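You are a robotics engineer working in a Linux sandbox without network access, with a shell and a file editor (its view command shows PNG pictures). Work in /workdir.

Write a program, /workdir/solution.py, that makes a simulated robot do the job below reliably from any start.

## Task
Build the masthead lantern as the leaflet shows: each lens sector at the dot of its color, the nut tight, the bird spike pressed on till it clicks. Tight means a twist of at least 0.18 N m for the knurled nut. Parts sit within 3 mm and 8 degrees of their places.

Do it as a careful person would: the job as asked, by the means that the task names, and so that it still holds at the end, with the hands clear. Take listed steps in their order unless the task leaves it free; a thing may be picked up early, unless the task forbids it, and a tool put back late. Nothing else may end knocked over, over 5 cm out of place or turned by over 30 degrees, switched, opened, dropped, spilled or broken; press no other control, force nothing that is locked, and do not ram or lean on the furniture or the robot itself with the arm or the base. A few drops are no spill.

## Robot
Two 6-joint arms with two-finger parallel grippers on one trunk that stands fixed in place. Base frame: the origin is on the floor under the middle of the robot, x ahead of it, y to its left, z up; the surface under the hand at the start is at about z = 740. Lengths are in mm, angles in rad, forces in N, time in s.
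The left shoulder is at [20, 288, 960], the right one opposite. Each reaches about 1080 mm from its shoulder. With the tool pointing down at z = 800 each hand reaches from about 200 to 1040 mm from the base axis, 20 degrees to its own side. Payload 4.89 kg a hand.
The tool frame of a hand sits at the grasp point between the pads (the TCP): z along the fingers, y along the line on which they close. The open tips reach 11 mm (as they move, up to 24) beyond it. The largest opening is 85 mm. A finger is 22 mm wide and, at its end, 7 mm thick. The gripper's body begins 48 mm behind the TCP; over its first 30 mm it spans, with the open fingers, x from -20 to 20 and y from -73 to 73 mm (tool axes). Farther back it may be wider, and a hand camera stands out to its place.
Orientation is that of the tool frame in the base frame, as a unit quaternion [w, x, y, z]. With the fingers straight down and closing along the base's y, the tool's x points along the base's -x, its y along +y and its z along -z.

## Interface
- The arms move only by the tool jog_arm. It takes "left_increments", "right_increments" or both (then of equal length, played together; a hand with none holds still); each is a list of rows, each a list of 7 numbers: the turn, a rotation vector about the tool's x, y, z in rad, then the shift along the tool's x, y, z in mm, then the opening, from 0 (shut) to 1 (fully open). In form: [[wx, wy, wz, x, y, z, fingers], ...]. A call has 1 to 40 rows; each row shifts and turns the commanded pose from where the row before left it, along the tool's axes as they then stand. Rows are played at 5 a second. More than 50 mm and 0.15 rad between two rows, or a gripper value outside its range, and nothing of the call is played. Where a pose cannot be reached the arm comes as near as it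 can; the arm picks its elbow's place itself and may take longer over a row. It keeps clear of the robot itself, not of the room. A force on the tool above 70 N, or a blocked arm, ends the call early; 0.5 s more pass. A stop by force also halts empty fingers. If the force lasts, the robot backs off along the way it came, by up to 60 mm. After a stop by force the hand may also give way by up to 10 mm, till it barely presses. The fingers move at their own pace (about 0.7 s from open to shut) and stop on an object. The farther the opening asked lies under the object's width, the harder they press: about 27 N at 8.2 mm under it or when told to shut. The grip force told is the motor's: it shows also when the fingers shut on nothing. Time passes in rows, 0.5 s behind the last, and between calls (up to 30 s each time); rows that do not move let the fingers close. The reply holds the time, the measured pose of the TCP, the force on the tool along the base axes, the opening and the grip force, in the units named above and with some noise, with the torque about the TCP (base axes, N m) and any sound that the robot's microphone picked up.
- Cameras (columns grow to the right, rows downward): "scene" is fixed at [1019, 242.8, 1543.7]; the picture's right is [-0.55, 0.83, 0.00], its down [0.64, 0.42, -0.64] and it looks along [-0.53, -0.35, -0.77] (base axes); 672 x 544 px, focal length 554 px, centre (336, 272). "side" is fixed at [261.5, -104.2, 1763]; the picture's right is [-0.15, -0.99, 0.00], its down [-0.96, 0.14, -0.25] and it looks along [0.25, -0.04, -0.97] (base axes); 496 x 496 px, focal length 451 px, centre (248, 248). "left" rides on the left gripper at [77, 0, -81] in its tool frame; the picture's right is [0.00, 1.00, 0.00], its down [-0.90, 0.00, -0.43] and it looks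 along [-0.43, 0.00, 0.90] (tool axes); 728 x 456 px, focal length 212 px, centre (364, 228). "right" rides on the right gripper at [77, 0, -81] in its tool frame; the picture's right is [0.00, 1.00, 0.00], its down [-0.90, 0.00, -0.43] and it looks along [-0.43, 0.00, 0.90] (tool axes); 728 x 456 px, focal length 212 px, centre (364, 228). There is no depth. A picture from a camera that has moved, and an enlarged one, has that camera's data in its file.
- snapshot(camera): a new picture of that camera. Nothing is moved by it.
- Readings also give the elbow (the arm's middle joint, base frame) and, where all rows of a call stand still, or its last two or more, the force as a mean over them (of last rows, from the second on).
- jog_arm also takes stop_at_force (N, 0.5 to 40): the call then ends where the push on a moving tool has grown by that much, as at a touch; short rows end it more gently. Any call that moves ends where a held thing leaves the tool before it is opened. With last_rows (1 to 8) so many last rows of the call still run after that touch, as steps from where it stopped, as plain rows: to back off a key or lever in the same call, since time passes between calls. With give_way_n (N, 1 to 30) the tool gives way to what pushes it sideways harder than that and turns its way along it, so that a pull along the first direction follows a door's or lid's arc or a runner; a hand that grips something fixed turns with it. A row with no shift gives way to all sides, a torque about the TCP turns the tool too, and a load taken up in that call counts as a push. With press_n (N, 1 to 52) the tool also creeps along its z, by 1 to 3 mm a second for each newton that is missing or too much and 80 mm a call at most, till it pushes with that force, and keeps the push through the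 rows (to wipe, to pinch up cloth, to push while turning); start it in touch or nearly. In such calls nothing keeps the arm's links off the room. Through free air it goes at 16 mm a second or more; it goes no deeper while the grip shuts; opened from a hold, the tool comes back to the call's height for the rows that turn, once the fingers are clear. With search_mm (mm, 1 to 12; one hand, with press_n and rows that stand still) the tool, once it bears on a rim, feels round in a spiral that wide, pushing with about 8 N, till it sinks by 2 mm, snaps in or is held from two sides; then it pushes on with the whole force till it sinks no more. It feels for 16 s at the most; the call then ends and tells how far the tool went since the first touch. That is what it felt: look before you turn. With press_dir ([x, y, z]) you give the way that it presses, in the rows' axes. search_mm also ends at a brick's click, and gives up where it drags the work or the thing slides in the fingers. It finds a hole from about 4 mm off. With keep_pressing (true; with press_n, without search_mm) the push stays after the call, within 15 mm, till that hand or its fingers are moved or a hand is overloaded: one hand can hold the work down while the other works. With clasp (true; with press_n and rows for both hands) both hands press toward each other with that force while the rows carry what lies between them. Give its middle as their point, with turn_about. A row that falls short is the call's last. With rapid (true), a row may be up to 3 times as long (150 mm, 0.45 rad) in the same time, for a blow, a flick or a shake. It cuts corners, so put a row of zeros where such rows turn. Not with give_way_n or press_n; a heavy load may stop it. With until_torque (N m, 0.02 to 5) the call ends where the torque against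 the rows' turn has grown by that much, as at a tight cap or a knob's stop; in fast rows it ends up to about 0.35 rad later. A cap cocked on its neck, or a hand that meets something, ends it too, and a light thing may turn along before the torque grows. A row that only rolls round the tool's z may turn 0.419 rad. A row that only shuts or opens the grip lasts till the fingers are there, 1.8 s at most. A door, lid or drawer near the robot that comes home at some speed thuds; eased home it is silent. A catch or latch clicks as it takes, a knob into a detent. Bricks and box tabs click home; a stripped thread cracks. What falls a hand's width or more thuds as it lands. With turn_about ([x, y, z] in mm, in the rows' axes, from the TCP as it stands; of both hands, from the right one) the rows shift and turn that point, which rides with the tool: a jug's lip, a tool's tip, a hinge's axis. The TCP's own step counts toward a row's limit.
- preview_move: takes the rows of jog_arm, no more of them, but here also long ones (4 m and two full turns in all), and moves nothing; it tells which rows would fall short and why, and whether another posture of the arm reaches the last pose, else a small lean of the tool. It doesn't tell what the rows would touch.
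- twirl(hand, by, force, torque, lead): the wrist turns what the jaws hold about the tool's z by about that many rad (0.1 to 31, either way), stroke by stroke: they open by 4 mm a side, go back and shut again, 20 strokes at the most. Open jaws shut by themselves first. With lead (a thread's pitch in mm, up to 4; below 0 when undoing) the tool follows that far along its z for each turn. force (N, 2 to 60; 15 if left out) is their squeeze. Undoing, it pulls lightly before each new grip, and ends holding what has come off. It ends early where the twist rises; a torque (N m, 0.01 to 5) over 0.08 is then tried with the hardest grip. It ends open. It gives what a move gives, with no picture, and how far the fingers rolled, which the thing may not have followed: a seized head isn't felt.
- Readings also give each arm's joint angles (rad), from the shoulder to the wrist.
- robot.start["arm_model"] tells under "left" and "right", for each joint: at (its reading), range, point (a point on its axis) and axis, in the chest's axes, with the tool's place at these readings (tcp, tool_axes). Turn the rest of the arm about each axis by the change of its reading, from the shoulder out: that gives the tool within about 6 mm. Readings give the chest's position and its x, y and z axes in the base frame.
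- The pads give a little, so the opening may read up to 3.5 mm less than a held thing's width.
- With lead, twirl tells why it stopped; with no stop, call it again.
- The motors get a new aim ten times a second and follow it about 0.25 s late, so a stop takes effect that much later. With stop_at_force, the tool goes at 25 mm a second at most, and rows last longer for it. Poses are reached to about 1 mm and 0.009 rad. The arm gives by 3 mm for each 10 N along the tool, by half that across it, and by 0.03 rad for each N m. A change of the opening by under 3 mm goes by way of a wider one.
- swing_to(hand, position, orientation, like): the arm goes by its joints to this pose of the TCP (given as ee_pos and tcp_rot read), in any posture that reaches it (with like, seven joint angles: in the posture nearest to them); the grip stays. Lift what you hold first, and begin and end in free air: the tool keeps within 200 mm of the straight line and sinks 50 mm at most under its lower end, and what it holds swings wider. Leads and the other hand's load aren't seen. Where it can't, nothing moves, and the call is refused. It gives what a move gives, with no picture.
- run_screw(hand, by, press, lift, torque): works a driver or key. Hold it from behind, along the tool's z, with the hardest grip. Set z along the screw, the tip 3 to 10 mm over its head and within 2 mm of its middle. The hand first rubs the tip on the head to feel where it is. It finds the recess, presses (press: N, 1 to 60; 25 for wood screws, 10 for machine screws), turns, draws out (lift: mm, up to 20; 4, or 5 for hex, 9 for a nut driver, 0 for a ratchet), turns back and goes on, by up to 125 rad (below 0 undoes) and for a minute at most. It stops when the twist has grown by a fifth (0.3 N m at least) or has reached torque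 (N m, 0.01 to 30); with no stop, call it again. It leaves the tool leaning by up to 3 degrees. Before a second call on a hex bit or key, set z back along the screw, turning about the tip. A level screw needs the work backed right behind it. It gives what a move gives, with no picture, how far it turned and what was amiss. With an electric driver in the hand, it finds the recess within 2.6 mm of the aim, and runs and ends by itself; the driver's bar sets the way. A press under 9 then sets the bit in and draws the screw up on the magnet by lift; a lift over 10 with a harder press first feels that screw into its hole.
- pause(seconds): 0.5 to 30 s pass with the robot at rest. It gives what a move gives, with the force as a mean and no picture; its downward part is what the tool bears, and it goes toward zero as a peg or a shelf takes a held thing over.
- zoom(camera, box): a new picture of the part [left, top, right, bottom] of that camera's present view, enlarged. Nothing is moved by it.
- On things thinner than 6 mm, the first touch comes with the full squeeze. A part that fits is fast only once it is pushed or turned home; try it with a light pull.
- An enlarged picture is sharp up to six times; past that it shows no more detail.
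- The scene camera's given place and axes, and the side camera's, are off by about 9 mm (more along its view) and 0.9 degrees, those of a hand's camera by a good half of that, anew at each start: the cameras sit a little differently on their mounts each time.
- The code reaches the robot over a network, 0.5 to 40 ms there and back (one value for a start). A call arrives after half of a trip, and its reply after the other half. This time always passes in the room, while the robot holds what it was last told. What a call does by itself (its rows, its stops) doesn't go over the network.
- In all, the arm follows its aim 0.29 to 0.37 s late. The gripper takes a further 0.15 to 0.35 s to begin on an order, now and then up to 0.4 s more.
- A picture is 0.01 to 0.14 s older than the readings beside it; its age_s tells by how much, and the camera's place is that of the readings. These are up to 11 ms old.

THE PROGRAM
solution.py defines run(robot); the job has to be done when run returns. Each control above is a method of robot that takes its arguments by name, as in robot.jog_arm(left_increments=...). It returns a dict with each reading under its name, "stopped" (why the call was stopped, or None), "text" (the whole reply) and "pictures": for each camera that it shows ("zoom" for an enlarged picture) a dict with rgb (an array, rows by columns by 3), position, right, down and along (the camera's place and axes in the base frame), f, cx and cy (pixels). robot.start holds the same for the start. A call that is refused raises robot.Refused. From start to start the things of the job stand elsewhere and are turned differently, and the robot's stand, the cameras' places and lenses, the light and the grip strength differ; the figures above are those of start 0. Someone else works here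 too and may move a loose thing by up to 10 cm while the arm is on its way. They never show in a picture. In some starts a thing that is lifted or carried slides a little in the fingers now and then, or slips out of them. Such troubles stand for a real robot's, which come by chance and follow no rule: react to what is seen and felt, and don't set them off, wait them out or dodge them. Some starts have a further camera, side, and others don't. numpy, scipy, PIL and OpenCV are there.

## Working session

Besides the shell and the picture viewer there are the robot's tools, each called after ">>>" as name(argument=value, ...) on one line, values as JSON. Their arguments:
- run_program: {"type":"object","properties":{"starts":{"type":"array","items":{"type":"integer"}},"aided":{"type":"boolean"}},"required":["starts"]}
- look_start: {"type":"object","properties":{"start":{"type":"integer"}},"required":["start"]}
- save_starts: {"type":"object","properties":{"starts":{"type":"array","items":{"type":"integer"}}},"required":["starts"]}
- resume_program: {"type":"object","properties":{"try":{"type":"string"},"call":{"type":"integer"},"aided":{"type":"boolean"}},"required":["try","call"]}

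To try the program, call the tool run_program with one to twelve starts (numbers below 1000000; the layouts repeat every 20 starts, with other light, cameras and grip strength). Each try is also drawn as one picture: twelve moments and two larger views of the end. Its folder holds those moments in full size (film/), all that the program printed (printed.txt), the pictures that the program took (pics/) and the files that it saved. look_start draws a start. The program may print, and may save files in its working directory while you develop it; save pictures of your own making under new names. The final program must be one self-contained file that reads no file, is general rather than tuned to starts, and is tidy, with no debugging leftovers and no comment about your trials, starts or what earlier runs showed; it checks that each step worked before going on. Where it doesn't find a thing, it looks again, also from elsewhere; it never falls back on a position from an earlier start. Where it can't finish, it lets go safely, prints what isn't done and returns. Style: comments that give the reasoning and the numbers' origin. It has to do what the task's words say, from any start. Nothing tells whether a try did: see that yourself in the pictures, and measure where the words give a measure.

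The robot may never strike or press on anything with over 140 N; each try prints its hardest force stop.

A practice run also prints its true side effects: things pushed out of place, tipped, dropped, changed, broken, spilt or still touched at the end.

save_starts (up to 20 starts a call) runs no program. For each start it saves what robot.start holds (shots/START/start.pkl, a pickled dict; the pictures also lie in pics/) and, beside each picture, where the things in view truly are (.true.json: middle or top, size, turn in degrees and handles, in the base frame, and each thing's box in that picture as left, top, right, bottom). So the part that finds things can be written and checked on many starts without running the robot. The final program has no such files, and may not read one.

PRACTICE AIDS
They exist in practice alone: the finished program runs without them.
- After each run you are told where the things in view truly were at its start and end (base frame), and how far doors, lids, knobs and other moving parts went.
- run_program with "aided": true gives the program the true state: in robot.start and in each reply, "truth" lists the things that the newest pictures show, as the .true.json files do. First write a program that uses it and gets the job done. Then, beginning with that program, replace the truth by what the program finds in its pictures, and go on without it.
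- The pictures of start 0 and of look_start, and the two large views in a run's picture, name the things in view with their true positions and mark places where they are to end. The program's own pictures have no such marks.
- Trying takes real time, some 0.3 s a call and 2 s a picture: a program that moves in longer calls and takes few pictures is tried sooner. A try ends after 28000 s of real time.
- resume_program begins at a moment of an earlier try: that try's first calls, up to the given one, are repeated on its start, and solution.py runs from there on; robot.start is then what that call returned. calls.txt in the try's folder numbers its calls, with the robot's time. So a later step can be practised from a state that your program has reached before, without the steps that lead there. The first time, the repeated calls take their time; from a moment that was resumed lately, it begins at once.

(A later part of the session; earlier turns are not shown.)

```bash
cd /workdir/dev; wc -l *.py; cat geometry.py motion.py
```

```text
   172 aided1.py
     5 build.py
    37 cal0.py
    27 d2.py
    39 data.py
    69 devwrap.py
    66 fake.py
    82 geometry.py
   527 job.py
    17 lg.py
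    90 lib0.py
    14 mont.py
   173 motion.py
   142 motion_old.py
    21 ortho.py
    23 proxy.py
    19 t_base.py
    29 t_cal.py
    18 t_col.py
    26 t_det.py
    32 t_held.py
    21 t_leaf.py
    24 t_map.py
    16 t_miss.py
     9 t_prof.py
    21 t_seat.py
    33 t_sec.py
    28 t_stack.py
   393 vision.py
   378 vision_old.py
  2551 total
from dataclasses import dataclass
from functools import cache
from itertools import islice, product

import cv2
import numpy as np
from scipy.optimize import least_squares
from scipy.spatial import cKDTree
from scipy.spatial.transform import Rotation

UP = np.array([0.0, 0.0, 1.0])
deg = np.radians
norm = np.linalg.norm


class Trouble(Exception):
    """A step cannot be done, and trying again would not help."""


class Blocked(Trouble):
    """An arm did not get where it was sent."""


class Dropped(Exception):
    """The part is no longer between the fingers."""


def spin(vector):
    return Rotation.from_rotvec(vector).as_matrix()


def rotvec(matrix):
    return Rotation.from_matrix(matrix).as_rotvec()


def heading(angle):
    return np.array([np.cos(angle), np.sin(angle), 0.0])


def wrap(angle):
    return (angle + np.pi) % (2 * np.pi) - np.pi


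def apart(a, b):
    """Distance seen from above."""
    return norm(a[..., :2] - b[..., :2], axis=-1)


def grid(reach, step):
    ticks = np.arange(-int(reach / step), int(reach / step) + 1) * step
    return np.array(list(product(ticks, ticks, [0.0])))


class Pose:
    def __init__(self, pos, axes=np.eye(3)):
        self.pos, self.axes = np.array(pos, float), axes

    def __matmul__(self, other):
        return Pose(self.out(other.pos), self.axes @ other.axes)

    def out(self, points):
        return points @ self.axes.T + self.pos

    def into(self, points):
        return (points - self.pos) @ self.axes

    def inverse(self):
        return Pose(-self.pos @ self.axes, self.axes.T)

    def shifted(self, by):
        return Pose(self.pos + by, self.axes)

    def turned(self, by, about):
        turn = spin(by)
        return Pose(about + turn @ (self.pos - about), turn @ self.axes)

    def angle_to(self, other):
        return norm(rotvec(self.axes.T @ other.axes))

    @property
    def yaw(self):
        return np.arctan2(self.axes[1, 0], self.axes[0, 0])
from geometry import *


def tool_axes(yaw, lean=0.0):
    """Fingers down, camera behind the heading `yaw`; `lean` swings the fingertips forward."""
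    return spin(UP * yaw) @ np.diag([-1.0, 1.0, -1.0]) @ spin([0.0, -lean, 0.0])


def yaw_and_lean(axes):
    yaw = np.arctan2(-axes[0, 1], axes[1, 1])
    return yaw, np.arctan2(axes[:, 2] @ heading(yaw), -axes[2, 2])


def fingertip(width):
    """How far the tips reach past the TCP: they swing on a 57 mm link, from 24 mm shut to 11 mm open."""
    sine = width / 114.3 - 0.092
    return 24.3 - 57.15 * (1 - np.sqrt(1 - sine ** 2))


@cache
def gripper_hull(width):
    """Points that fill the fingers, their links, the body, the camera and the flange (tool frame)."""
    half = width / 2
    boxes = [(-11, 11, half, half + 13, -15, fingertip(width)),
             (-14, 14, half, 35 + 0.37 * width, -40, -15),
             (-20, 20, 0, 60 + 0.15 * width, -80, -48),
             (-52, 37, 0, 37, -120, -80),
             (37, 100, 0, 25, -120, -80),
             (-37, 37, 0, 37, -240, -120)]
    points = np.vstack([list(product(*(np.linspace(a, b, int((b - a) / 15) + 2) for a, b in zip(box[::2], box[1::2]))))
                        for box in boxes])
    return np.vstack([points, points * [1, -1, 1]])


WRIST_HULL = grid(50, 25) - 55 * UP


def camera_pose(picture):
    left, _, right = np.linalg.svd(np.array([picture[key] for key in ("right", "down", "along")]).T)
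    return Pose(picture["position"], left @ right)


class Arm:
    """One arm: where it is, where it was told to be, and the rows that take it elsewhere."""
    NEAREST, LONGEST = 310, 800

    def __init__(self, robot, side):
        self.robot, self.side = robot, side
        self.sign = 1 if side == "left" else -1
        start = robot.start
        self.pivot = np.add(start["chest position"],
                            np.array(start["arm_model"][side]["point"][0]) @ start["chest axes"])
        self.opening = 85.0
        self.read(start)
        self.aim = self.tool
        self.lens = start["pictures"][side]
        self.camera = self.tool.inverse() @ camera_pose(self.lens)
        self.mount, self.table_tint = np.zeros(6), np.zeros(2, np.float32)

    def read(self, reply):
        w, x, y, z = reply[self.side + "_tcp_rot"]
        self.tool = Pose(reply[self.side + "_ee_pos"], Rotation.from_quat([x, y, z, w]).as_matrix())
        self.twist = np.dot(reply[self.side + "_torque"], UP)
        self.width = reply[self.side + "_width"]
        self.stopped, self.text = reply["stopped"], reply["text"]

    def out_to_wrist(self, tool):
        return (tool.pos - 242 * tool.axes[:, 2] - self.pivot) * [1, 1, 0]

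    def azimuth(self, tool):
        out = self.out_to_wrist(tool)
        return np.arctan2(out[1], out[0]) + self.sign * np.arcsin(min(1, 134 / norm(out)))

    def posture(self, tool):
        """The end of the forearm, the stretch to it from the shoulder, and the roll of the last joint."""
        across = heading(self.azimuth(tool) + np.pi / 2)
        link = np.cross(tool.axes[:, 2], across)
        link /= norm(link)
        wrist = tool.pos - 242 * tool.axes[:, 2] - 100 * link
        stretch = norm(np.cross(wrist - self.pivot, across))
        return wrist, stretch, np.arctan2(tool.axes[:, 1] @ link, -tool.axes[:, 0] @ link)

    def reaches(self, tool):
        _, stretch, roll = self.posture(tool)
        return norm(self.out_to_wrist(tool)) > self.NEAREST - 5 and stretch < self.LONGEST and abs(roll) < 2.9

    def hull(self, tool, opening):
        wrist = self.posture(tool)[0]
        return np.vstack([tool.out(gripper_hull(opening)), wrist + WRIST_HULL])

    def within_reach(self, tool):
        """The pose, moved straight toward the shoulder or away from it as far as the arm's reach asks."""
        out = self.out_to_wrist(tool)
        return tool.shifted(out / norm(out) * (max(0, self.NEAREST - norm(out))
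                                               - 1.3 * max(0, self.posture(tool)[1] - self.LONGEST + 5)))

    def between(self, begin, end, step, turn=0.13):
        """Poses after `begin` up to `end`, turning the way that doesn't wind the last joint to its stop."""
        angles, rests = [], []
        for pose in (begin, end):
            yaw, lean = yaw_and_lean(pose.axes)
            middle = self.azimuth(pose) if begin.angle_to(end) > 0.15 or not angles else angles[0][0]
            angles.append(np.array([middle + wrap(yaw - middle), lean]))
            rests.append(rotvec(tool_axes(yaw, lean).T @ pose.axes))
        count = 1 + int(max(norm(end.pos - begin.pos) / step,
                            (norm(angles[1] - angles[0]) + norm(rests[1] - rests[0])) / turn))
        return [Pose(pos, tool_axes(*angle) @ spin(rest)) for pos, angle, rest in
                zip(*(np.linspace(*ends, count + 1)[1:] for ends in ((begin.pos, end.pos), angles, rests)))]

    def rows(self, poses):
        steps = [a.inverse() @ b for a, b in zip([self.aim] + poses, poses)]
        return [[float(v) for v in (*rotvec(s.axes), *s.pos, self.opening / 85)] for s in steps]

    def can_visit(self, tools):
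        """Ask the robot itself, which also knows its body and the other arm."""
        poses = [self.aim]
        for tool in tools:
            poses += [self.within_reach(pose) for pose in self.between(poses[-1], tool, 200, 0.6)[:-1]] + [tool]
        try:
            reply = self.robot.preview_move(**{self.side + "_increments": self.rows(poses[1:])})
        except self.robot.Refused:
            return True
        return "fall short" not in reply["text"]

    def play(self, poses, **options):
        """One row for each pose. True if none was stopped and the hand is where it was sent."""
        for first in range(0, len(poses), 40):
            some = poses[first:first + 40]
            self.read(self.robot.jog_arm(**{self.side + "_increments": self.rows(some)}, **options))
            self.aim = some[-1]
            miss = max(norm(self.tool.pos - self.aim.pos), 100 * self.tool.angle_to(self.aim))
            if self.stopped or miss > 1.8:
                self.aim = self.tool
            if self.stopped or miss > 6:
                return False
        return True

    def move(self, *corners, step=40.0, **options):
        poses = [self.aim]
        for corner in corners:
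            poses += self.between(poses[-1], corner, step)
        return self.play(poses[1:] + poses[-1:], **options)

    def touch(self, by, force, step=5.0):
        """Move straight till something pushes back with this force. True if the move was stopped."""
        begin = self.aim
        self.move(begin.shifted(by), step=step, stop_at_force=force)
        if self.stopped:
            self.aim = begin.shifted(by * ((self.tool.pos - begin.pos) @ by) / (by @ by))
        return bool(self.stopped)

    def settle(self, tool, point):
        """Bring `point` (tool frame) right over its place. The joints stick, so each try comes from 5 mm above."""
        arrived = self.move(tool)
        for _ in range(3):
            error = tool.out(point) - self.tool.out(point)
            if not arrived or norm(error * [1, 1, 0.6]) < 0.5:
                break
            aim = self.aim.shifted(0.3 * error)
            arrived = self.move(aim.shifted(5 * UP), aim.shifted(5 * UP), aim)
        return arrived

    def grip(self, opening):
        self.opening = float(np.clip(opening, 0, 85))
        self.play([self.aim] * 3)

    def picture(self, point, reach):
        """An enlarged picture of what lies within `reach` mm of the point."""
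        seen = (self.tool @ self.camera).into(point)
        half = np.array(self.lens["rgb"].shape[1::-1]) / 2
        box = half * np.clip(reach * self.lens["f"] / seen[2] / half[1], 1 / 6, 1)
        middle = np.clip([self.lens["cx"], self.lens["cy"]] + self.lens["f"] * seen[:2] / seen[2], box, 2 * half - box)
        return self.robot.zoom(camera=self.side, box=[*map(float, middle - box), *map(float, middle + box)])["pictures"]["zoom"]
```

```bash
cd /workdir/dev; cat vision.py
```

```text
from motion import *

def circle(radius, z, centre=(0.0, 0.0), half=np.pi):
    count = max(20, int(2 * half * radius / 1.5))
    angle = (np.arange(count) + 0.5) / count * 2 * half - half
    cos, sin = np.cos(angle), np.sin(angle)
    return np.c_[centre[0] + radius * cos, centre[1] + radius * sin, z + 0 * cos, -sin, cos, 0 * cos]

def line(a, b):
    length = norm(np.subtract(b, a))
    points = np.linspace(a, b, int(length / 1.5) + 4)[1:-1]
    return np.c_[points, np.tile(np.subtract(b, a) / length, (len(points), 1))]

class Shape:
    """A body of revolution, or a slice of one, given by its section as (radius, height) corners."""

    def __init__(self, section, half=np.pi, marks=(), rims=None):
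        section = np.array(section, float)
        self.radius, self.height = section.max(0)
        self.half = half
        self.sides = list(zip(section, np.roll(section, -1, 0))) if rims is None else []
        self.solid = np.zeros((int(self.height * 5) + 3, int(self.radius * 5) + 3), np.uint8)
        cv2.fillPoly(self.solid, [np.round(section * 5 + [0, 1]).astype(np.int32)], 1)
        self.solid = cv2.erode(self.solid, np.ones((3, 3), np.uint8))
        self.rims = [(r, z) for r, z in (section if rims is None else rims) if r > 0]
        edges = [circle(r, z, half=half) for r, z in self.rims]
        self.middle = np.array([0.0, 0.0, self.height / 2])
        if half < np.pi:
            self.middle[0] = (self.radius + section[:, 0].min() * np.cos(half)) / 2
            edges += [line(heading(end) * a[0] + UP * a[1], heading(end) * b[0] + UP * b[1])
                      for a, b in self.sides for end in (-half, half)]
        self.edges = np.vstack(edges + list(marks))
        self.hull = np.vstack([circle(r, z, half=half)[:, :3] for r, z in section])
        rows, columns = np.nonzero(self.solid)
        some = np.linspace(0, len(rows) - 1, 60).astype(int)
        angle = (np.arange(60) * 0.618 % 1 * 2 - 1) * half
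        self.body = np.c_[columns[some] * np.cos(angle), columns[some] * np.sin(angle), rows[some] - 1] / 5

    def contains(self, points):
        x, y, z = np.moveaxis(points, -1, 0)
        row = np.clip(np.round(z * 5 + 1), 0, self.solid.shape[0] - 1).astype(int)
        column = np.clip(np.round(np.hypot(x, y) * 5), 0, self.solid.shape[1] - 1).astype(int)
        return (self.solid[row, column] > 0) & (np.abs(np.arctan2(y, x)) < self.half - 0.01 * (self.half < np.pi))

    def outline(self, eye):
        """Points and directions of the edges that can be seen from `eye` (the shape's own frame)."""
        edges = [self.edges]
        for a, b in self.sides:
            run, rise = b - a
            if rise > 2:
                cosine = (a[0] + run / rise * (eye[2] - a[1])) / (np.hypot(*eye[:2]) + 1e-9)
                for angle in np.arccos(cosine) * np.array([-1, 1]) if abs(cosine) < 1 else ():
                    angle = wrap(angle + np.arctan2(eye[1], eye[0]))
                    if abs(angle) <= self.half:
                        edges.append(line(heading(angle) * a[0] + UP * a[1], heading(angle) * b[0] + UP * b[1]))
        edges = np.vstack(edges)
        return edges[~self.contains(sight_lines(edges, eye, np.geomspace(1, 70, 36))).any(1)]

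def sight_lines(edges, eye, lengths):
    rays = eye - edges[:, :3]
    return edges[:, None, :3] + (rays / norm(rays, axis=1, keepdims=True))[:, None] * lengths[:, None]

class Stack:
    """Several (shape, pose) that move as one and hide each other."""
    middle = np.zeros(3)

    def __init__(self, pieces):
        self.pieces = pieces

    def outline(self, eye):
        parts = []
        for shape, pose in self.pieces:
            edges = shape.outline(pose.into(eye))
            edges = np.c_[pose.out(edges[:, :3]), edges[:, 3:] @ pose.axes.T]
            for other, place in self.pieces:
                if other is not shape or place is not pose:
                    edges = edges[~other.contains(place.into(sight_lines(edges, eye, np.arange(1, 120, 2.5)))).any(1)]
            parts.append(edges)
        return np.vstack(parts)

def sample(image, pixels):
    flat = pixels.reshape(-1, pixels.shape[-2], 2).astype(np.float32)
    values = np.concatenate([cv2.remap(image, flat[i:i + 30000], None, cv2.INTER_LINEAR)
                             for i in range(0, len(flat), 30000)])
    return values.reshape(pixels.shape[:-1] + image.shape[2:])

def doubled(vectors):
    """A direction and its opposite are the same edge, so they are compared at twice their angle."""
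    x, y = np.moveaxis(vectors, -1, 0)
    return np.stack([x * x - y * y, 2 * x * y], -1) / (x * x + y * y + 1e-12)[..., None]

TINT = np.float32([[-1, 0, 1], [-0.5, 1, -0.5]]) + np.float32([[0.26], [-0.055]]) / 3

class View:
    """A picture with its camera and its edges."""

    def __init__(self, picture, mount, table_tint):
        self.nominal = camera_pose(picture)
        self.remount(mount)
        self.focal, self.centre = picture["f"], np.array([picture["cx"], picture["cy"]]) - 0.5
        self.colour = cv2.GaussianBlur(np.log(picture["rgb"].astype(np.float32) + 12), (0, 0), 1.0)
        self.tint = self.colour @ TINT.T - table_tint
        dx, dy = (cv2.Sobel(self.colour, cv2.CV_32F, *order, scale=1 / 8) for order in ((1, 0), (0, 1)))
        strongest = np.argmax(dx ** 2 + dy ** 2, axis=2)[..., None]
        dx, dy = (np.take_along_axis(d, strongest, 2)[..., 0] for d in (dx, dy))
        slope = np.hypot(dx, dy)
        floor = max(2.5 * np.median(slope), 0.006)
        rows, columns = np.nonzero(cv2.Canny((dx * 1e4).astype(np.int16), (dy * 1e4).astype(np.int16),
                                             floor * 1e4, floor * 2e4, L2gradient=True))
        across = np.c_[dx[rows, columns], dy[rows, columns]] / slope[rows, columns, None]
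        pixels = np.c_[columns, rows]
        before, at, after = sample(slope, pixels[:, None] + across[:, None] * [[-1], [0], [1]]).T
        shift = np.clip((after - before) / (2 * (2 * at - before - after) + 1e-9), -0.6, 0.6)
        self.points, self.along = pixels + across * shift[:, None], across[:, ::-1] * [1, -1]
        self.slants = doubled(self.along)
        self.field = np.zeros(slope.shape + (2,), np.float32)
        self.field[rows, columns] = self.slants
        self.cache = {}
        self.middle = np.array(slope.shape[::-1]) / 2

    def remount(self, mount):
        self.camera = self.nominal @ Pose(mount[:3], spin(mount[3:]))

    def project(self, points):
        seen = self.camera.into(points)
        return self.centre + self.focal * seen[..., :2] / np.maximum(seen[..., 2:], 1)

    def hit(self, pixels, z):
        rays = (pixels - self.centre) / self.focal @ self.camera.axes.T[:2] + self.camera.axes[:, 2]
        return self.camera.pos + rays * (z - self.camera.pos[2]) / np.minimum(rays[..., 2:], -0.01)

    def shows(self, pixels, border=2):
        return ((pixels > border) & (pixels < np.array(self.field.shape[1::-1]) - 1 - border)).all(-1)

    def scale(self, point):
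        return self.focal / self.camera.into(point)[2]

    def trace(self, shape, pose):
        edges = shape.outline(pose.into(self.camera.pos))
        points = pose.out(edges[:, :3])
        pixels = self.project(points)
        along = self.project(points + 0.1 * edges[:, 3:] @ pose.axes.T) - pixels
        length = norm(along, axis=1)
        keep = length > 0.025 * self.scale(pose.pos)
        return points[keep], pixels[keep], along[keep] / length[keep, None]

    def nearest(self, pixels, along, reach):
        """For each outline point, the nearest edge that runs the same way within some 20 degrees."""
        if reach not in self.cache:
            self.cache[reach] = cKDTree(np.c_[self.points, self.slants * reach * 1.4])
        distance, index = self.cache[reach].query(np.c_[pixels, doubled(along) * reach * 1.4],
                                                  distance_upper_bound=reach)
        found = np.isfinite(distance)
        return found, self.points[index[found]]

def fit(view, shape, pose, freedom, reaches=(5, 3, 2, 1.5)):
    """Pull the outline onto the picture's edges. The rows of `freedom` are the likely errors (shift, turn)."""
    gone = np.zeros(len(freedom))
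    for reach in reaches:
        points, pixels, along = view.trace(shape, pose)
        middle = pose.out(shape.middle)
        normal = along[:, ::-1] * [1, -1]
        moves = freedom[:, None, :3] + np.cross(freedom[:, None, 3:], points - middle)
        slopes = ((view.project(points + 0.01 * moves) - pixels) * normal).sum(-1).T * 100
        step = np.zeros(len(freedom))
        for _ in range(4):
            found, edge = view.nearest(pixels + normal * (slopes @ step)[:, None], along, reach)
            gap, slope = ((edge - pixels[found]) * normal[found]).sum(1), slopes[found]
            weight = 0.3 / (1 + ((gap - slope @ step) / (0.4 * reach)) ** 2)
            step = np.linalg.solve((slope.T * weight) @ slope + np.eye(len(step)), (slope.T * weight) @ gap - gone)
        gone += step
        twist = step @ freedom
        pose = pose.turned(twist[3:], middle).shifted(twist[:3])
    return pose, support(view, shape, pose)

def support(view, shape, pose):
    """The share of the outline that lies on edges."""
    _, pixels, along = view.trace(shape, pose)
    return view.nearest(pixels, along, 1.5)[0].mean()

def sweep(view, shape, pose, shifts, blur):
    """How well the outline lies on edges after each of the shifts; `blur` in mm."""
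    points, _, along = view.trace(shape, pose)
    some = np.linspace(0, len(points) - 1, 80).astype(int)
    sigma = max(1.0, blur * view.scale(pose.pos))
    if ("field", round(sigma)) not in view.cache:
        view.cache["field", round(sigma)] = cv2.GaussianBlur(view.field, (0, 0), round(sigma)) * round(sigma) * 2.5
    values = sample(view.cache["field", round(sigma)], view.project(points[some] + shifts[:, None]))
    return np.minimum((values * doubled(along[some])).sum(-1), 1).mean(1)

def best_of(view, shape, poses, reach, step):
    """The pose and level shift, out of all those given, whose outline lies best on edges."""
    shifts = grid(reach, step)
    scores = np.array([sweep(view, shape, pose, shifts, 0.7 * step) for pose in poses])
    which, where = np.unravel_index(np.argmax(scores), scores.shape)
    return poses[which].shifted(shifts[where]), scores[which, where]

def freedom(x=0, y=0, z=0, tilt=0, yaw=0):
    return np.diag([x, y, z, tilt, tilt, yaw]).astype(float)

DOTS = dict(red=deg(56.25), green=deg(-56.25), white=np.pi)
def mirrored(half, height):
    """A section whose upper half is the mirror image of the lower one, given from outside to inside."""
    outer, inner = half
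    return (outer + [(r, height - z) for r, z in outer[::-1]]
            + [(r, height - z) for r, z in inner] + inner[::-1])

LENS = [(25.2, 0), (26, 1.2)], [(23.6, 0), (22.5, 1.5)]
SHAPES = dict(
    base=Shape([(0, 0), (46, 0), (46, 6), (30, 6), (30, 22), (26, 22), (26, 59), (0, 59)], rims=[(45.6, 5.5)],
               marks=[circle(5, 6.4, 38 * heading(a)) for a in DOTS.values()]),
    driver=Shape(mirrored(([(14, 0), (15, 1.3)], [(4.5, 0), (3.3, 1.2)]), 22), marks=[circle(7, 22), circle(9, 22)]),
    core=Shape(mirrored(([(9.5, 0), (10, 0.7)], [(4.5, 0), (3.3, 1.2)]), 22)),
    deck=Shape(mirrored(([(20.1, 0), (22, 1.9), (22, 5), (28.4, 5), (29, 5.7)], [(4.5, 0), (3.4, 1.3)]), 19)),
    anchor=Shape(mirrored(LENS, 33)),
    hood=Shape([(20.1, 0), (22, 1.9), (22, 5), (28.4, 5), (29, 5.7), (29, 12), (27, 14), (3.4, 14), (3.4, 1.3), (4.5, 0)]),
    nut=Shape(mirrored(([(12.3, 0), (13, 1)], [(3.5, 0)]), 11)),
    spike=Shape([(9, 0), (9, 14.3), (7.5, 15.8), (3.2, 15.8), (1.1, 52), (0, 52), (0, 0)]),
    red=Shape(mirrored(LENS, 44), deg(52.7)),
    white=Shape(mirrored(LENS, 44), deg(64)))
SHAPES["green"] = SHAPES["red"]
ONE_WAY_UP = "driver", "hood", "spike"
DOT = Shape([(0, 0), (1, 0), (1, 1), (0, 1)], rims=[(5, 0)])
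ROD = Shape([(0, 0), (3, 0), (3, 124), (0, 124)])
SHAPES["base"].body = circle(41, 6)[:, :3]

TINTS = dict(base=(-0.9, -0.12, -0.06, 0.15), hood=(-0.7, -0.12, -0.06, 0.12), driver=(0.3, 2, -0.2, 0.2),
             core=(-0.45, -0.08, -0.1, 0.12), spike=(-0.4, -0.08, -0.06, 0.06), white=(-0.3, -0.04, -0.08, 0.05),
             anchor=(-0.2, 0.03, -0.06, 0.05), deck=(-0.35, 0.45, -0.1, 0.05),
             nut=(-2.5, -0.6, 0.12, 0.6), red=(-3, -0.35, -1.5, -0.15), green=(-0.4, 1, 0.12, 2))
DOT_SHAPE = Shape([(0, 0), (30, 0), (30, 22), (26, 22), (26, 59), (0, 59)], rims=[],
                  marks=[circle(5, 6.4, 38 * heading(a)) for a in DOTS.values()])

def tinted(tint, kind):
    low, high, least, most = TINTS[kind]
    return (tint[..., 0] > low) & (tint[..., 0] < high) & (tint[..., 1] > least) & (tint[..., 1] < most)

def bare(tint):
    return (np.abs(tint) < [0.1, 0.05]).all(-1)

def blobs(view, kind, table_z):
    """Middle pixel and size in mm of each patch of this kind's tint that stands out from the table around it."""
    scale = view.scale(view.hit(view.middle, table_z))
    if "foreground" not in view.cache:
        small = cv2.resize(view.tint, None, fx=0.2 / scale, fy=0.2 / scale, interpolation=cv2.INTER_AREA)
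        table = bare(small).astype(np.float32)
        share = cv2.GaussianBlur(table, (0, 0), 6)
        around = cv2.GaussianBlur(small * table[..., None], (0, 0), 6) / (share[..., None] + 0.02)
        around, share = (cv2.resize(a, view.tint.shape[1::-1]) for a in (around, share))
        differs = norm(cv2.GaussianBlur(view.tint, (0, 0), 0.6 * scale) - around, axis=2)
        view.cache["foreground"] = (differs > 0.045) & (share > 0.2)
    mask = (view.cache["foreground"] & tinted(view.tint, kind)).astype(np.uint8)
    mask = cv2.morphologyEx(mask, cv2.MORPH_CLOSE, np.ones((int(4 * scale) | 1,) * 2, np.uint8))
    for left, top, wide, high, area in cv2.connectedComponentsWithStats(mask)[2][1:]:
        if area > 30 * scale ** 2 and 10 < max(wide, high) / scale < 110:
            yield np.array([left + wide / 2, top + high / 2]), max(wide, high) / scale

def ring_centres(view, shape, pose, table_z):
    """Hough vote: every edge points at the two places where the axis would be if it were one of the shape's rims."""
    cell, cells = 1.5, 600
    corner = view.hit(view.middle, table_z)[:2] - cell * cells / 2
    votes = np.zeros(cells * cells)
    for radius, z in shape.rims:
        z = table_z + pose.out(UP * z)[2]
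        points = view.hit(view.points, z)[:, :2]
        along = view.hit(view.points + view.along, z)[:, :2] - points
        length = norm(along, axis=1)
        for side in (-radius, radius):
            index = np.round((points + along[:, ::-1] * [side, -side] / length[:, None] - corner) / cell).astype(int)
            inside = ((index >= 0) & (index < cells)).all(1)
            votes += np.bincount(index[inside] @ [cells, 1], length[inside], cells * cells)
    votes = cv2.GaussianBlur(votes.reshape(cells, cells), (0, 0), 1.2)
    peaks = np.argwhere((votes == cv2.dilate(votes, np.ones((9, 9)))) & (votes > 0))
    peaks = peaks[np.argsort(-votes[tuple(peaks.T)])]
    return np.c_[corner + cell * peaks, np.full(len(peaks), table_z)]

def surrounded(view, spot, radius):
    """Parts stand on bare table; the parts printed on the leaflet have paper around them."""
    pixels = view.project(spot + circle(radius + 12, 0)[:, :3])
    shown = view.shows(pixels)
    return (bare(sample(view.tint, pixels)) & shown).sum() > 0.4 * max(shown.sum(), len(shown) / 2)

def resting(kind, fallen):
    """The ways a part can lie on a table, its middle over the origin, each with the turns worth trying."""
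    shape = SHAPES[kind]
    around = deg(np.arange(0, 360, 10))
    ways = [(0, around if shape.half < np.pi else [0])]
    if fallen and shape.half < np.pi:
        ways += [(np.pi / 2, around[:18]), (-np.pi / 2, around[:18])]
    elif fallen:
        ways += [(np.pi, [0])] * (kind in ONE_WAY_UP and kind != "spike") + [(np.pi / 2, around)]
    for pitch, turns in ways:
        axes = spin([0, pitch, 0])
        middle = axes @ shape.middle * bool(pitch)
        pose = Pose([-middle[0], -middle[1], -(shape.hull @ axes[2]).min()], axes)
        yield [pose.turned(UP * turn, 0 * UP) for turn in turns]

def settle_on_table(view, kind, pose):
    """The pose refined, and its support (0 if the colour is wrong)."""
    shape = SHAPES[kind]
    turns = shape.half < np.pi or abs(pose.axes[2, 2]) < 0.9
    pose, share = fit(view, shape, pose, freedom(2, 2, yaw=0.1 * turns))
    pixels = view.project(pose.out(shape.body))
    pixels = pixels[view.shows(pixels)]
    return pose, share * (len(pixels) > 30 and tinted(np.median(sample(view.tint, pixels), axis=0), kind))

def turn_to_dots(view, pose, reach):
    """Turn the base till its dots lie on red, green and white patches; also tells about how many do."""
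    yaws = pose.yaw + np.arange(-reach, reach, deg(1))
    angles = yaws[:, None] + list(DOTS.values())
    points = pose.pos + 6.4 * UP + 38 * np.stack([np.cos(angles), np.sin(angles), 0 * angles], -1)
    pixels = view.project(points[:, :, None] + grid(3.5, 1.75))
    tint = sample(view.tint, pixels)
    flange = np.percentile(sample(view.colour, view.project(pose.out(SHAPES["base"].body))).mean(-1), 35)
    white = (sample(view.colour, pixels[:, 2]).mean(-1) > flange + 0.6) & (np.abs(tint[:, 2, :, 1]) < 0.12)
    seen = np.stack([tinted(tint[:, 0], "red"), tinted(tint[:, 1], "green"), white], 1) & view.shows(pixels)
    score = seen.mean(2) @ [1, 1, 0.8]
    best = np.flatnonzero(score > score.max() - 0.05)
    return Pose(pose.pos, spin(UP * yaws[best[len(best) // 2]])), score.max()

def locate_dots(view, base):
    """Each dot that shows clearly: the view, the dot's place on the base and its pixel."""
    for angle in DOTS.values():
        place = 38 * heading(angle) + 6.3 * UP
        pose, share = fit(view, DOT, Pose(base.out(place)), freedom(2, 2), (5, 3, 2))
        if share > 0.7:
            yield view, place, view.project(pose.pos)

def adjust(seen):
    """From (view, base as it appears there): the camera's mounting error, the base's true pose, and the misfit in mm."""
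    def unpack(unknowns):
        for view, _ in seen:
            view.remount(unknowns[:6])
        return Pose(unknowns[6:9], spin(UP * unknowns[9]))

    def misfit(unknowns):
        base = unpack(unknowns)
        errors = [(view.project(base.out(place)) - pixel) / view.scale(base.out(place)) for view, place, pixel in dots]
        return [*np.ravel(errors) / 0.1, *unknowns[:3] / 4, *unknowns[3:6] / 0.01]

    unknowns = [0] * 6 + [*seen[0][1].pos, seen[0][1].yaw]
    for _ in range(2):
        dots = [dot for view, base in seen for dot in locate_dots(view, base)]
        if len(dots) < 12:
            return None, None, np.inf
        best = least_squares(misfit, unknowns, x_scale=[1] * 3 + [0.01] * 3 + [1] * 3 + [0.01], loss="soft_l1")
        unknowns, base = best.x, unpack(best.x)
        seen = [(view, base) for view, _ in seen]
    return unknowns[:6], base, 0.1 * np.percentile(np.abs(best.fun[:-6]), 85)

def candidates(view, kind, poses, table_z, allowed):
    """Spots worth a closer look, each with the poses to try there and how far off it may be."""
    shape = SHAPES[kind]
    if abs(poses[0].axes[2, 2]) < 0.9:
        middle = poses[0].out(shape.middle)[2]
        for pixel, size in blobs(view, kind, table_z):
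            spot = view.hit(pixel, table_z + middle) - UP * middle
            if allowed(spot) and surrounded(view, spot, shape.radius):
                yield spot, poses, abs(size / 2 - shape.radius) + 10
        return
    bodies = np.array([pose.out(shape.body) for pose in poses])
    for spot in ring_centres(view, shape, poses[0], table_z)[:100]:
        share = tinted(sample(view.tint, view.project(spot + bodies)), kind).mean(1)
        likely = [poses[i] for i in np.argsort(-share)[:8] if share[i] > 0.35]
        if likely and allowed(likely[0].out(shape.middle) + spot) and surrounded(view, spot, shape.radius):
            yield spot, likely, 3

def detect(view, kind, table_z, fallen=False, allowed=lambda spot: True):
    """Every (support, pose) at which a part of this kind may be resting on the table, the best first."""
    shape, found = SHAPES[kind], []
    for way in resting(kind, fallen):
        for spot, poses, reach in islice(candidates(view, kind, way, table_z, allowed), 5):
            pose, score = best_of(view, shape, [pose.shifted(spot) for pose in poses], reach, 1.5)
            if score > 0.15:
                pose, share = settle_on_table(view, kind, pose)
                if share > 0.3:
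                    found.append((share - 0.1 * (pose.axes[2, 2] < -0.9), pose))
    return sorted(found, key=lambda item: -item[0])


def detect_base(view, table_z, allowed=lambda spot: True):
    """The best (support, pose) of the base, or None. The camera may sit a centimetre off along its view, so
    several distances are tried."""
    shape, found = SHAPES["base"], []
    for z in table_z + np.array([0, -6, 6, -12, 12]):
        for spot, _, _ in islice(candidates(view, "base", [Pose(0 * UP)], z, allowed), 2):
            pose, _ = fit(view, shape, Pose(spot), freedom(2, 2, 2))
            pose, dots = turn_to_dots(view, pose, np.pi)
            if dots > 0.7:
                pose, share = fit(view, shape, pose, freedom(2, 2, 2, yaw=0.05), (8, 5, 3, 2, 1.5))
                found.append((share * min(1, turn_to_dots(view, pose, deg(4))[1] / 1.5), pose))
    best = max(found, key=lambda hit: hit[0], default=(0, None))
    return best if best[0] > 0.3 else None
```

```bash
cd /workdir/dev; sed -n 1,270p job.py
```

```text
from vision import *

STEPS = [("driver module", "driver", 10), ("lower lamp core", "core", 32), ("red sector", "red", 16),
         ("green sector", "green", 16), ("white sector", "white", 16), ("middle deck", "deck", 55),
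         ("upper lamp core", "core", 74), ("anchor light lens", "anchor", 69), ("hood", "hood", 97),
         ("knurled nut", "nut", 111), ("bird spike", "spike", 125)]
TIP_HEIGHT = dict(driver=10, core=10, deck=4, anchor=16, hood=3.5, nut=2, spike=3, red=40.5, green=40.5, white=40.5)
ROD_TOP, POST_TOP = 134, 59
TIGHT = 0.26
CALIBRATION_POSES = [(0, 0, (0, 0, 400)), (0, 0, (0, 100, 190)), (90, -25, (0, 0, 190)), (90, 20, (0, 0, 190)),
                     (90, 0, (100, 0, 82)), (0, 0, (0, 0, 170)), (-90, 0, (100, 0, 82)), (-90, 20, (0, 0, 190)),
                     (-90, -25, (0, 0, 190)), (-90, 0, (0, 0, 400)), (0, 0, (0, -100, 190))]
HANGS_ABOVE = dict(driver=70, core=45, deck=30, nut=8)


@dataclass(eq=False)
class Part:
    name: str
    kind: str
    seat: float
    pose: Pose = None
    seated: bool = False

    def __post_init__(self):
        self.shape = SHAPES[self.kind]
        self.sector = self.kind in DOTS
        self.width = 2 * self.shape.radius * np.sin(min(self.shape.half, np.pi / 2))
        self.grip_point = np.array([24.5 * np.cos(self.shape.half) * self.sector, 0, TIP_HEIGHT[self.kind]])
        self.place = Pose(UP * self.seat, spin(UP * DOTS.get(self.kind, 0)))

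    @property
    def middle(self):
        return self.pose.out(self.shape.middle)

    def tilt(self, pose):
        rise = pose.axes[2, 2] if self.kind in ONE_WAY_UP else abs(pose.axes[2, 2])
        return np.arccos(np.clip(rise, -1, 1))


class Bench:
    """What is on the table, as the hand cameras see it, and how to move the hands clear of it."""

    def __init__(self, robot):
        self.arms = [Arm(robot, "left"), Arm(robot, "right")]
        self.parts = [Part(*step) for step in STEPS]
        self.table_z, self.base = 740.0, None
        self.leaflet, self.free_spots = np.zeros((0, 4)), np.zeros((0, 3))
        self.busy_arm = self.arms[1]
        self.held = self.hold = None

    def obstacles(self, but=None, shy=0):
        """Upright cylinders (x, y, radius, top) around everything on the table."""
        found = [self.leaflet]
        if self.base is not None:
            top = max([POST_TOP] + [part.seat + part.shape.height for part in self.parts if part.seated])
            found += [[(*self.base.pos[:2], radius + shy, self.table_z + height)
                       for radius, height in ((46, 6), (30, min(top, 111)), (13 if top > 111 else 3, max(top, ROD_TOP)))]]
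        for part in self.parts:
            if part.pose is not None and not part.seated and part is not but and part is not self.held:
                hull = part.pose.out(part.shape.hull)
                found.append([(*part.middle[:2], apart(hull, part.middle).max(), hull[:, 2].max())])
        return np.vstack(found)

    @staticmethod
    def gaps(points, obstacles):
        near = obstacles[apart(obstacles, points[0]) < 400]
        return apart(points[:, None], near) - near[:, 2], points[:, 2:] - near[:, 3]

    def room(self, arm, tool, opening, obstacles):
        """The least distance from the hand to anything on the table, up to 15 mm; below 0 if it meets the table."""
        points = arm.hull(tool, opening)
        if points[:, 2].min() < self.table_z + 0.4:
            return -1
        return np.maximum(*self.gaps(points, obstacles)).min(initial=15)

    def route(self, arm, goal):
        """Corners of a way that is only as high as the things under it ask."""
        way = [arm.aim] + [arm.within_reach(pose) for pose in arm.between(arm.aim, goal, 30)[:-1]] + [goal]
        obstacles, heights = self.obstacles(shy=40), []
        for tool in way:
            points = arm.hull(tool, arm.opening)
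            if self.held:
                points = np.vstack([points, (tool @ self.hold).out(self.held.shape.hull[::5])])
            beside, above = self.gaps(points, obstacles)
            heights.append(tool.pos[2] + max(self.table_z + 62 - points[:, 2].min(),
                                             12 - above[beside < 25].min(initial=1e3)))
        heights[0], heights[-1] = max(heights[0], arm.aim.pos[2]), max(heights[-1], goal.pos[2])
        index = np.arange(len(way))
        heights = (heights - 25 * np.maximum(abs(index - index[:, None]) - 1, 0)).max(1)
        return [tool.shifted(UP * (z - tool.pos[2])) for tool, z in zip(way, heights)] + [goal]

    def travel(self, arm, goal):
        for _ in range(2):
            arrived = arm.move(*self.route(arm, goal), step=45)
            self.check_grip(arm)
            if arrived:
                return
        raise Blocked(f"the {arm.side} arm cannot get to {goal.pos.round()}")

    def check_grip(self, arm):
        if self.held and arm is self.busy_arm and arm.width < self.held.width - 6:
            raise Dropped

    def park(self, arm):
        spot = Pose([660, 520 * arm.sign, self.table_z + 530], tool_axes(0))
        if norm(arm.tool.pos - spot.pos) > 10:
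            self.travel(arm, spot)

    def use(self, arm):
        self.park(self.arms[arm is self.arms[0]])
        self.busy_arm = arm

    def view(self, arm, point, reach):
        return View(arm.picture(point, reach), arm.mount, arm.table_tint)

    def look_from_above(self, arm, point, height):
        self.use(arm)
        self.travel(arm, arm.within_reach(Pose([point[0] + 20, point[1], self.table_z + height], tool_axes(0))))
        return arm.picture(np.array([*point[:2], self.table_z]), 170)

    def survey(self, shift=0):
        """Overlapping pictures of all the table within reach, each arm on its own side."""
        views = []
        for arm in sorted(self.arms, key=lambda arm: arm is not self.busy_arm):
            tiles = [(x, 150) for x in (290, 510, 730)] + [(x, 430) for x in (730, 510, 290)]
            pictures = [self.look_from_above(arm, (x + shift, (y + shift) * arm.sign), 370) for x, y in tiles]
            tints = np.vstack([np.log(p["rgb"][::6, ::6].reshape(-1, 3) + np.float32(12)) @ TINT.T for p in pictures])
            arm.table_tint = np.median(tints, axis=0)
            arm.table_tint = np.median(tints[bare(tints - arm.table_tint)], axis=0)
            views += [(arm, View(picture, arm.mount, arm.table_tint)) for picture in pictures]
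        return views

    def map_table(self, views):
        """Large patches that aren't table are the floor or the leaflet, which leans back by 30 degrees."""
        cells = np.stack(np.meshgrid(np.arange(150, 1000, 10), np.arange(-700, 701, 10), indexing="ij"), -1)
        cells = np.dstack([cells, np.full(cells.shape[:2], self.table_z)])
        seen, covered = np.zeros((2, *cells.shape[:2]), np.uint8)
        for view in views:
            pixels = view.project(cells)
            seen |= view.shows(pixels)
            covered |= view.shows(pixels) & ~bare(sample(view.tint, pixels))
        covered = cv2.morphologyEx(covered, cv2.MORPH_CLOSE, np.ones((3, 3)))
        leaflet = cv2.morphologyEx(covered, cv2.MORPH_OPEN, np.ones((5, 15)), borderValue=0) * (cells[..., 0] > 500)
        behind = 10 * np.cumsum(leaflet, axis=0)
        some = (leaflet > 0) & (behind < 200) & (behind % 20 == 10) & (cells[..., 1] % 20 == 0)
        self.leaflet = np.c_[cells[some][:, :2], np.full(some.sum(), 12),
                             self.table_z + np.minimum(20 + 1.7 * behind[some], 250)]
        edges = cv2.morphologyEx(covered | 1 - seen, cv2.MORPH_OPEN, np.ones((11, 11)))
        clear = cv2.dilate(edges | leaflet, np.ones((15, 15))) == 0
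        self.free_spots = cells[::3, ::3][clear[::3, ::3]]

    def identify(self, views, fallen):
        """Share the sightings out among the loose parts, the clearest first. A white sector is like a piece of
        the anchor lens, so it comes last."""
        loose = [part for part in self.parts if not part.seated]
        for part in loose:
            part.pose = None
        sightings = [(share - (kind == "white"), kind, pose) for view in views for kind in {p.kind for p in loose}
                     for share, pose in detect(view, kind, self.table_z, fallen) if share > 0.42]
        for _, kind, pose in sorted(sightings, key=lambda sighting: -sighting[0]):
            part = next((p for p in loose if p.kind == kind and p.pose is None), None)
            if part and self.vacant(pose.out(part.shape.middle), part):
                part.pose = pose

    def vacant(self, spot, part):
        others = [(other.middle, other.shape.radius + 5) for other in self.parts
                  if other.pose is not None and other is not part and not other.seated]
        return all(apart(spot, middle) > radius for middle, radius in others + [(self.base.pos, 46)])

    def grounded(self, pose):
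        return pose.shifted(UP * (self.table_z - pose.pos[2]))

    def explore(self):
        for shift in (0, 70, -50):
            views = self.survey(shift)
            found = list(filter(None, (detect_base(view, self.table_z) for _, view in views)))
            if found:
                break
        else:
            raise Trouble("the lantern base is nowhere to be seen")
        self.base = self.grounded(max(found, key=lambda hit: hit[0])[1])
        self.map_table([view for _, view in views])
        for arm in sorted(self.arms, key=lambda arm: arm is not self.busy_arm):
            self.calibrate(arm)
        for arm, view in views:
            view.remount(arm.mount)
        self.map_table([view for _, view in views])
        self.identify([view for _, view in views], fallen=False)

    def calibrate(self, arm):
        """Find how the camera really sits on the hand from the base's three dots, seen from all round."""
        self.use(arm)
        for _ in range(3):
            seen = []
            for turn, lean, offset in CALIBRATION_POSES:
                axes = tool_axes(arm.azimuth(Pose(self.base.pos, tool_axes(0))) + deg(turn), deg(lean))
                tool = arm.within_reach(Pose(self.base.pos - axes @ offset, axes))
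                while self.room(arm, tool, arm.opening, self.obstacles(shy=10)) < 15:
                    tool = arm.within_reach(tool.shifted(15 * UP))
                if not (arm.reaches(tool) and arm.can_visit([tool])):
                    continue
                self.travel(arm, tool)
                view, before = self.view(arm, self.base.pos, 80), self.base
                found = detect_base(view, self.table_z, lambda spot: apart(spot, before.pos) < 30)
                if found:
                    seen.append((view, found[1]))
                else:
                    self.search_base(arm)
                    seen *= bool(apart(self.base.pos, before.pos) < 25)
            mount, base, misfit = adjust(seen) if seen else (None, None, np.inf)
            if misfit < 0.3:
                arm.mount, self.base, self.table_z = mount, base, base.pos[2]
                return
        raise Trouble(f"the {arm.side} camera cannot be calibrated")

    def wide_views(self, arm, point):
        for shift in ((0, 0), (-110, 0), (0, 130), (110, 0), (0, -130)):
            yield View(self.look_from_above(arm, point[:2] + shift, 290), arm.mount, arm.table_tint)

    def search_base(self, arm):
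        for view in self.wide_views(arm, self.base.pos):
            found = detect_base(view, self.table_z, lambda spot: apart(spot, self.base.pos) < 200)
            if found:
                self.base = self.grounded(found[1])
                return
        raise Trouble("the lantern base is no longer to be seen")

    def search(self, part, near):
        """Look for a part around where it last was, then all over the table."""
        part.pose = None
        for view in self.wide_views(self.busy_arm, near) if near is not None else ():
            found = detect(view, part.kind, self.table_z, True, lambda spot: self.vacant(spot, part))
            if found and found[0][0] > 0.55:
                part.pose = found[0][1]
                return
        for shift in (70, -50):
            self.identify([view for _, view in self.survey(shift)], fallen=True)
            if part.pose is not None:
                return
        raise Trouble(f"the {part.name} is nowhere to be seen")

    def track_base(self, arm):
        """Measure the base anew with what is built on it; returns the view, or None if it isn't where it was."""
        view = self.view(arm, self.base.pos + 20 * UP, 85)
        stack = Stack([(SHAPES["base"], Pose(0 * UP)), (ROD, Pose(10 * UP))]
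                      + [(part.shape, part.place) for part in self.parts if part.seated and not part.sector])
        pose, _ = best_of(view, stack, [self.base], 8, 1)
        pose, _ = fit(view, stack, turn_to_dots(view, pose, deg(40))[0], freedom(2, 2, yaw=0.05))
        pose, _ = fit(view, DOT_SHAPE, pose, freedom(0.7, 0.7, yaw=0.03), (3, 2, 1.5))
        if support(view, stack, pose) < 0.35 or turn_to_dots(view, pose, deg(4))[1] < 0.3:
            return None
        self.base = pose
        return view


class Builder(Bench):
    def grips(self, arm, part):
        """Poses in which the hand can take the part, each with a handicap."""
        pose, shape, tip = part.pose, part.shape, fingertip(part.width)
        if part.tilt(pose) < 0.5:
            ahead = arm.azimuth(Pose(pose.pos, tool_axes(0)))
            ways = ([(pose.yaw + np.pi, deg(15), 0), (pose.yaw, deg(-15), 2)] if part.sector else
                    [(ahead + turn, 0, 2 * abs(turn)) for turn in deg(np.arange(-105, 106, 15))])
            for yaw, lean, handicap in ways:
                axes = tool_axes(yaw, lean)
                yield Pose(pose.out(part.grip_point) - tip * axes[:, 2], axes), handicap
            return
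        axis = pose.axes[:, 2]
        yaws = deg(np.arange(0, 360, 45)) if abs(axis[2]) > 0.9 else np.arctan2(axis[1], axis[0]) + np.array([0, np.pi])
        length = 15 if part.kind == "spike" else shape.height
```

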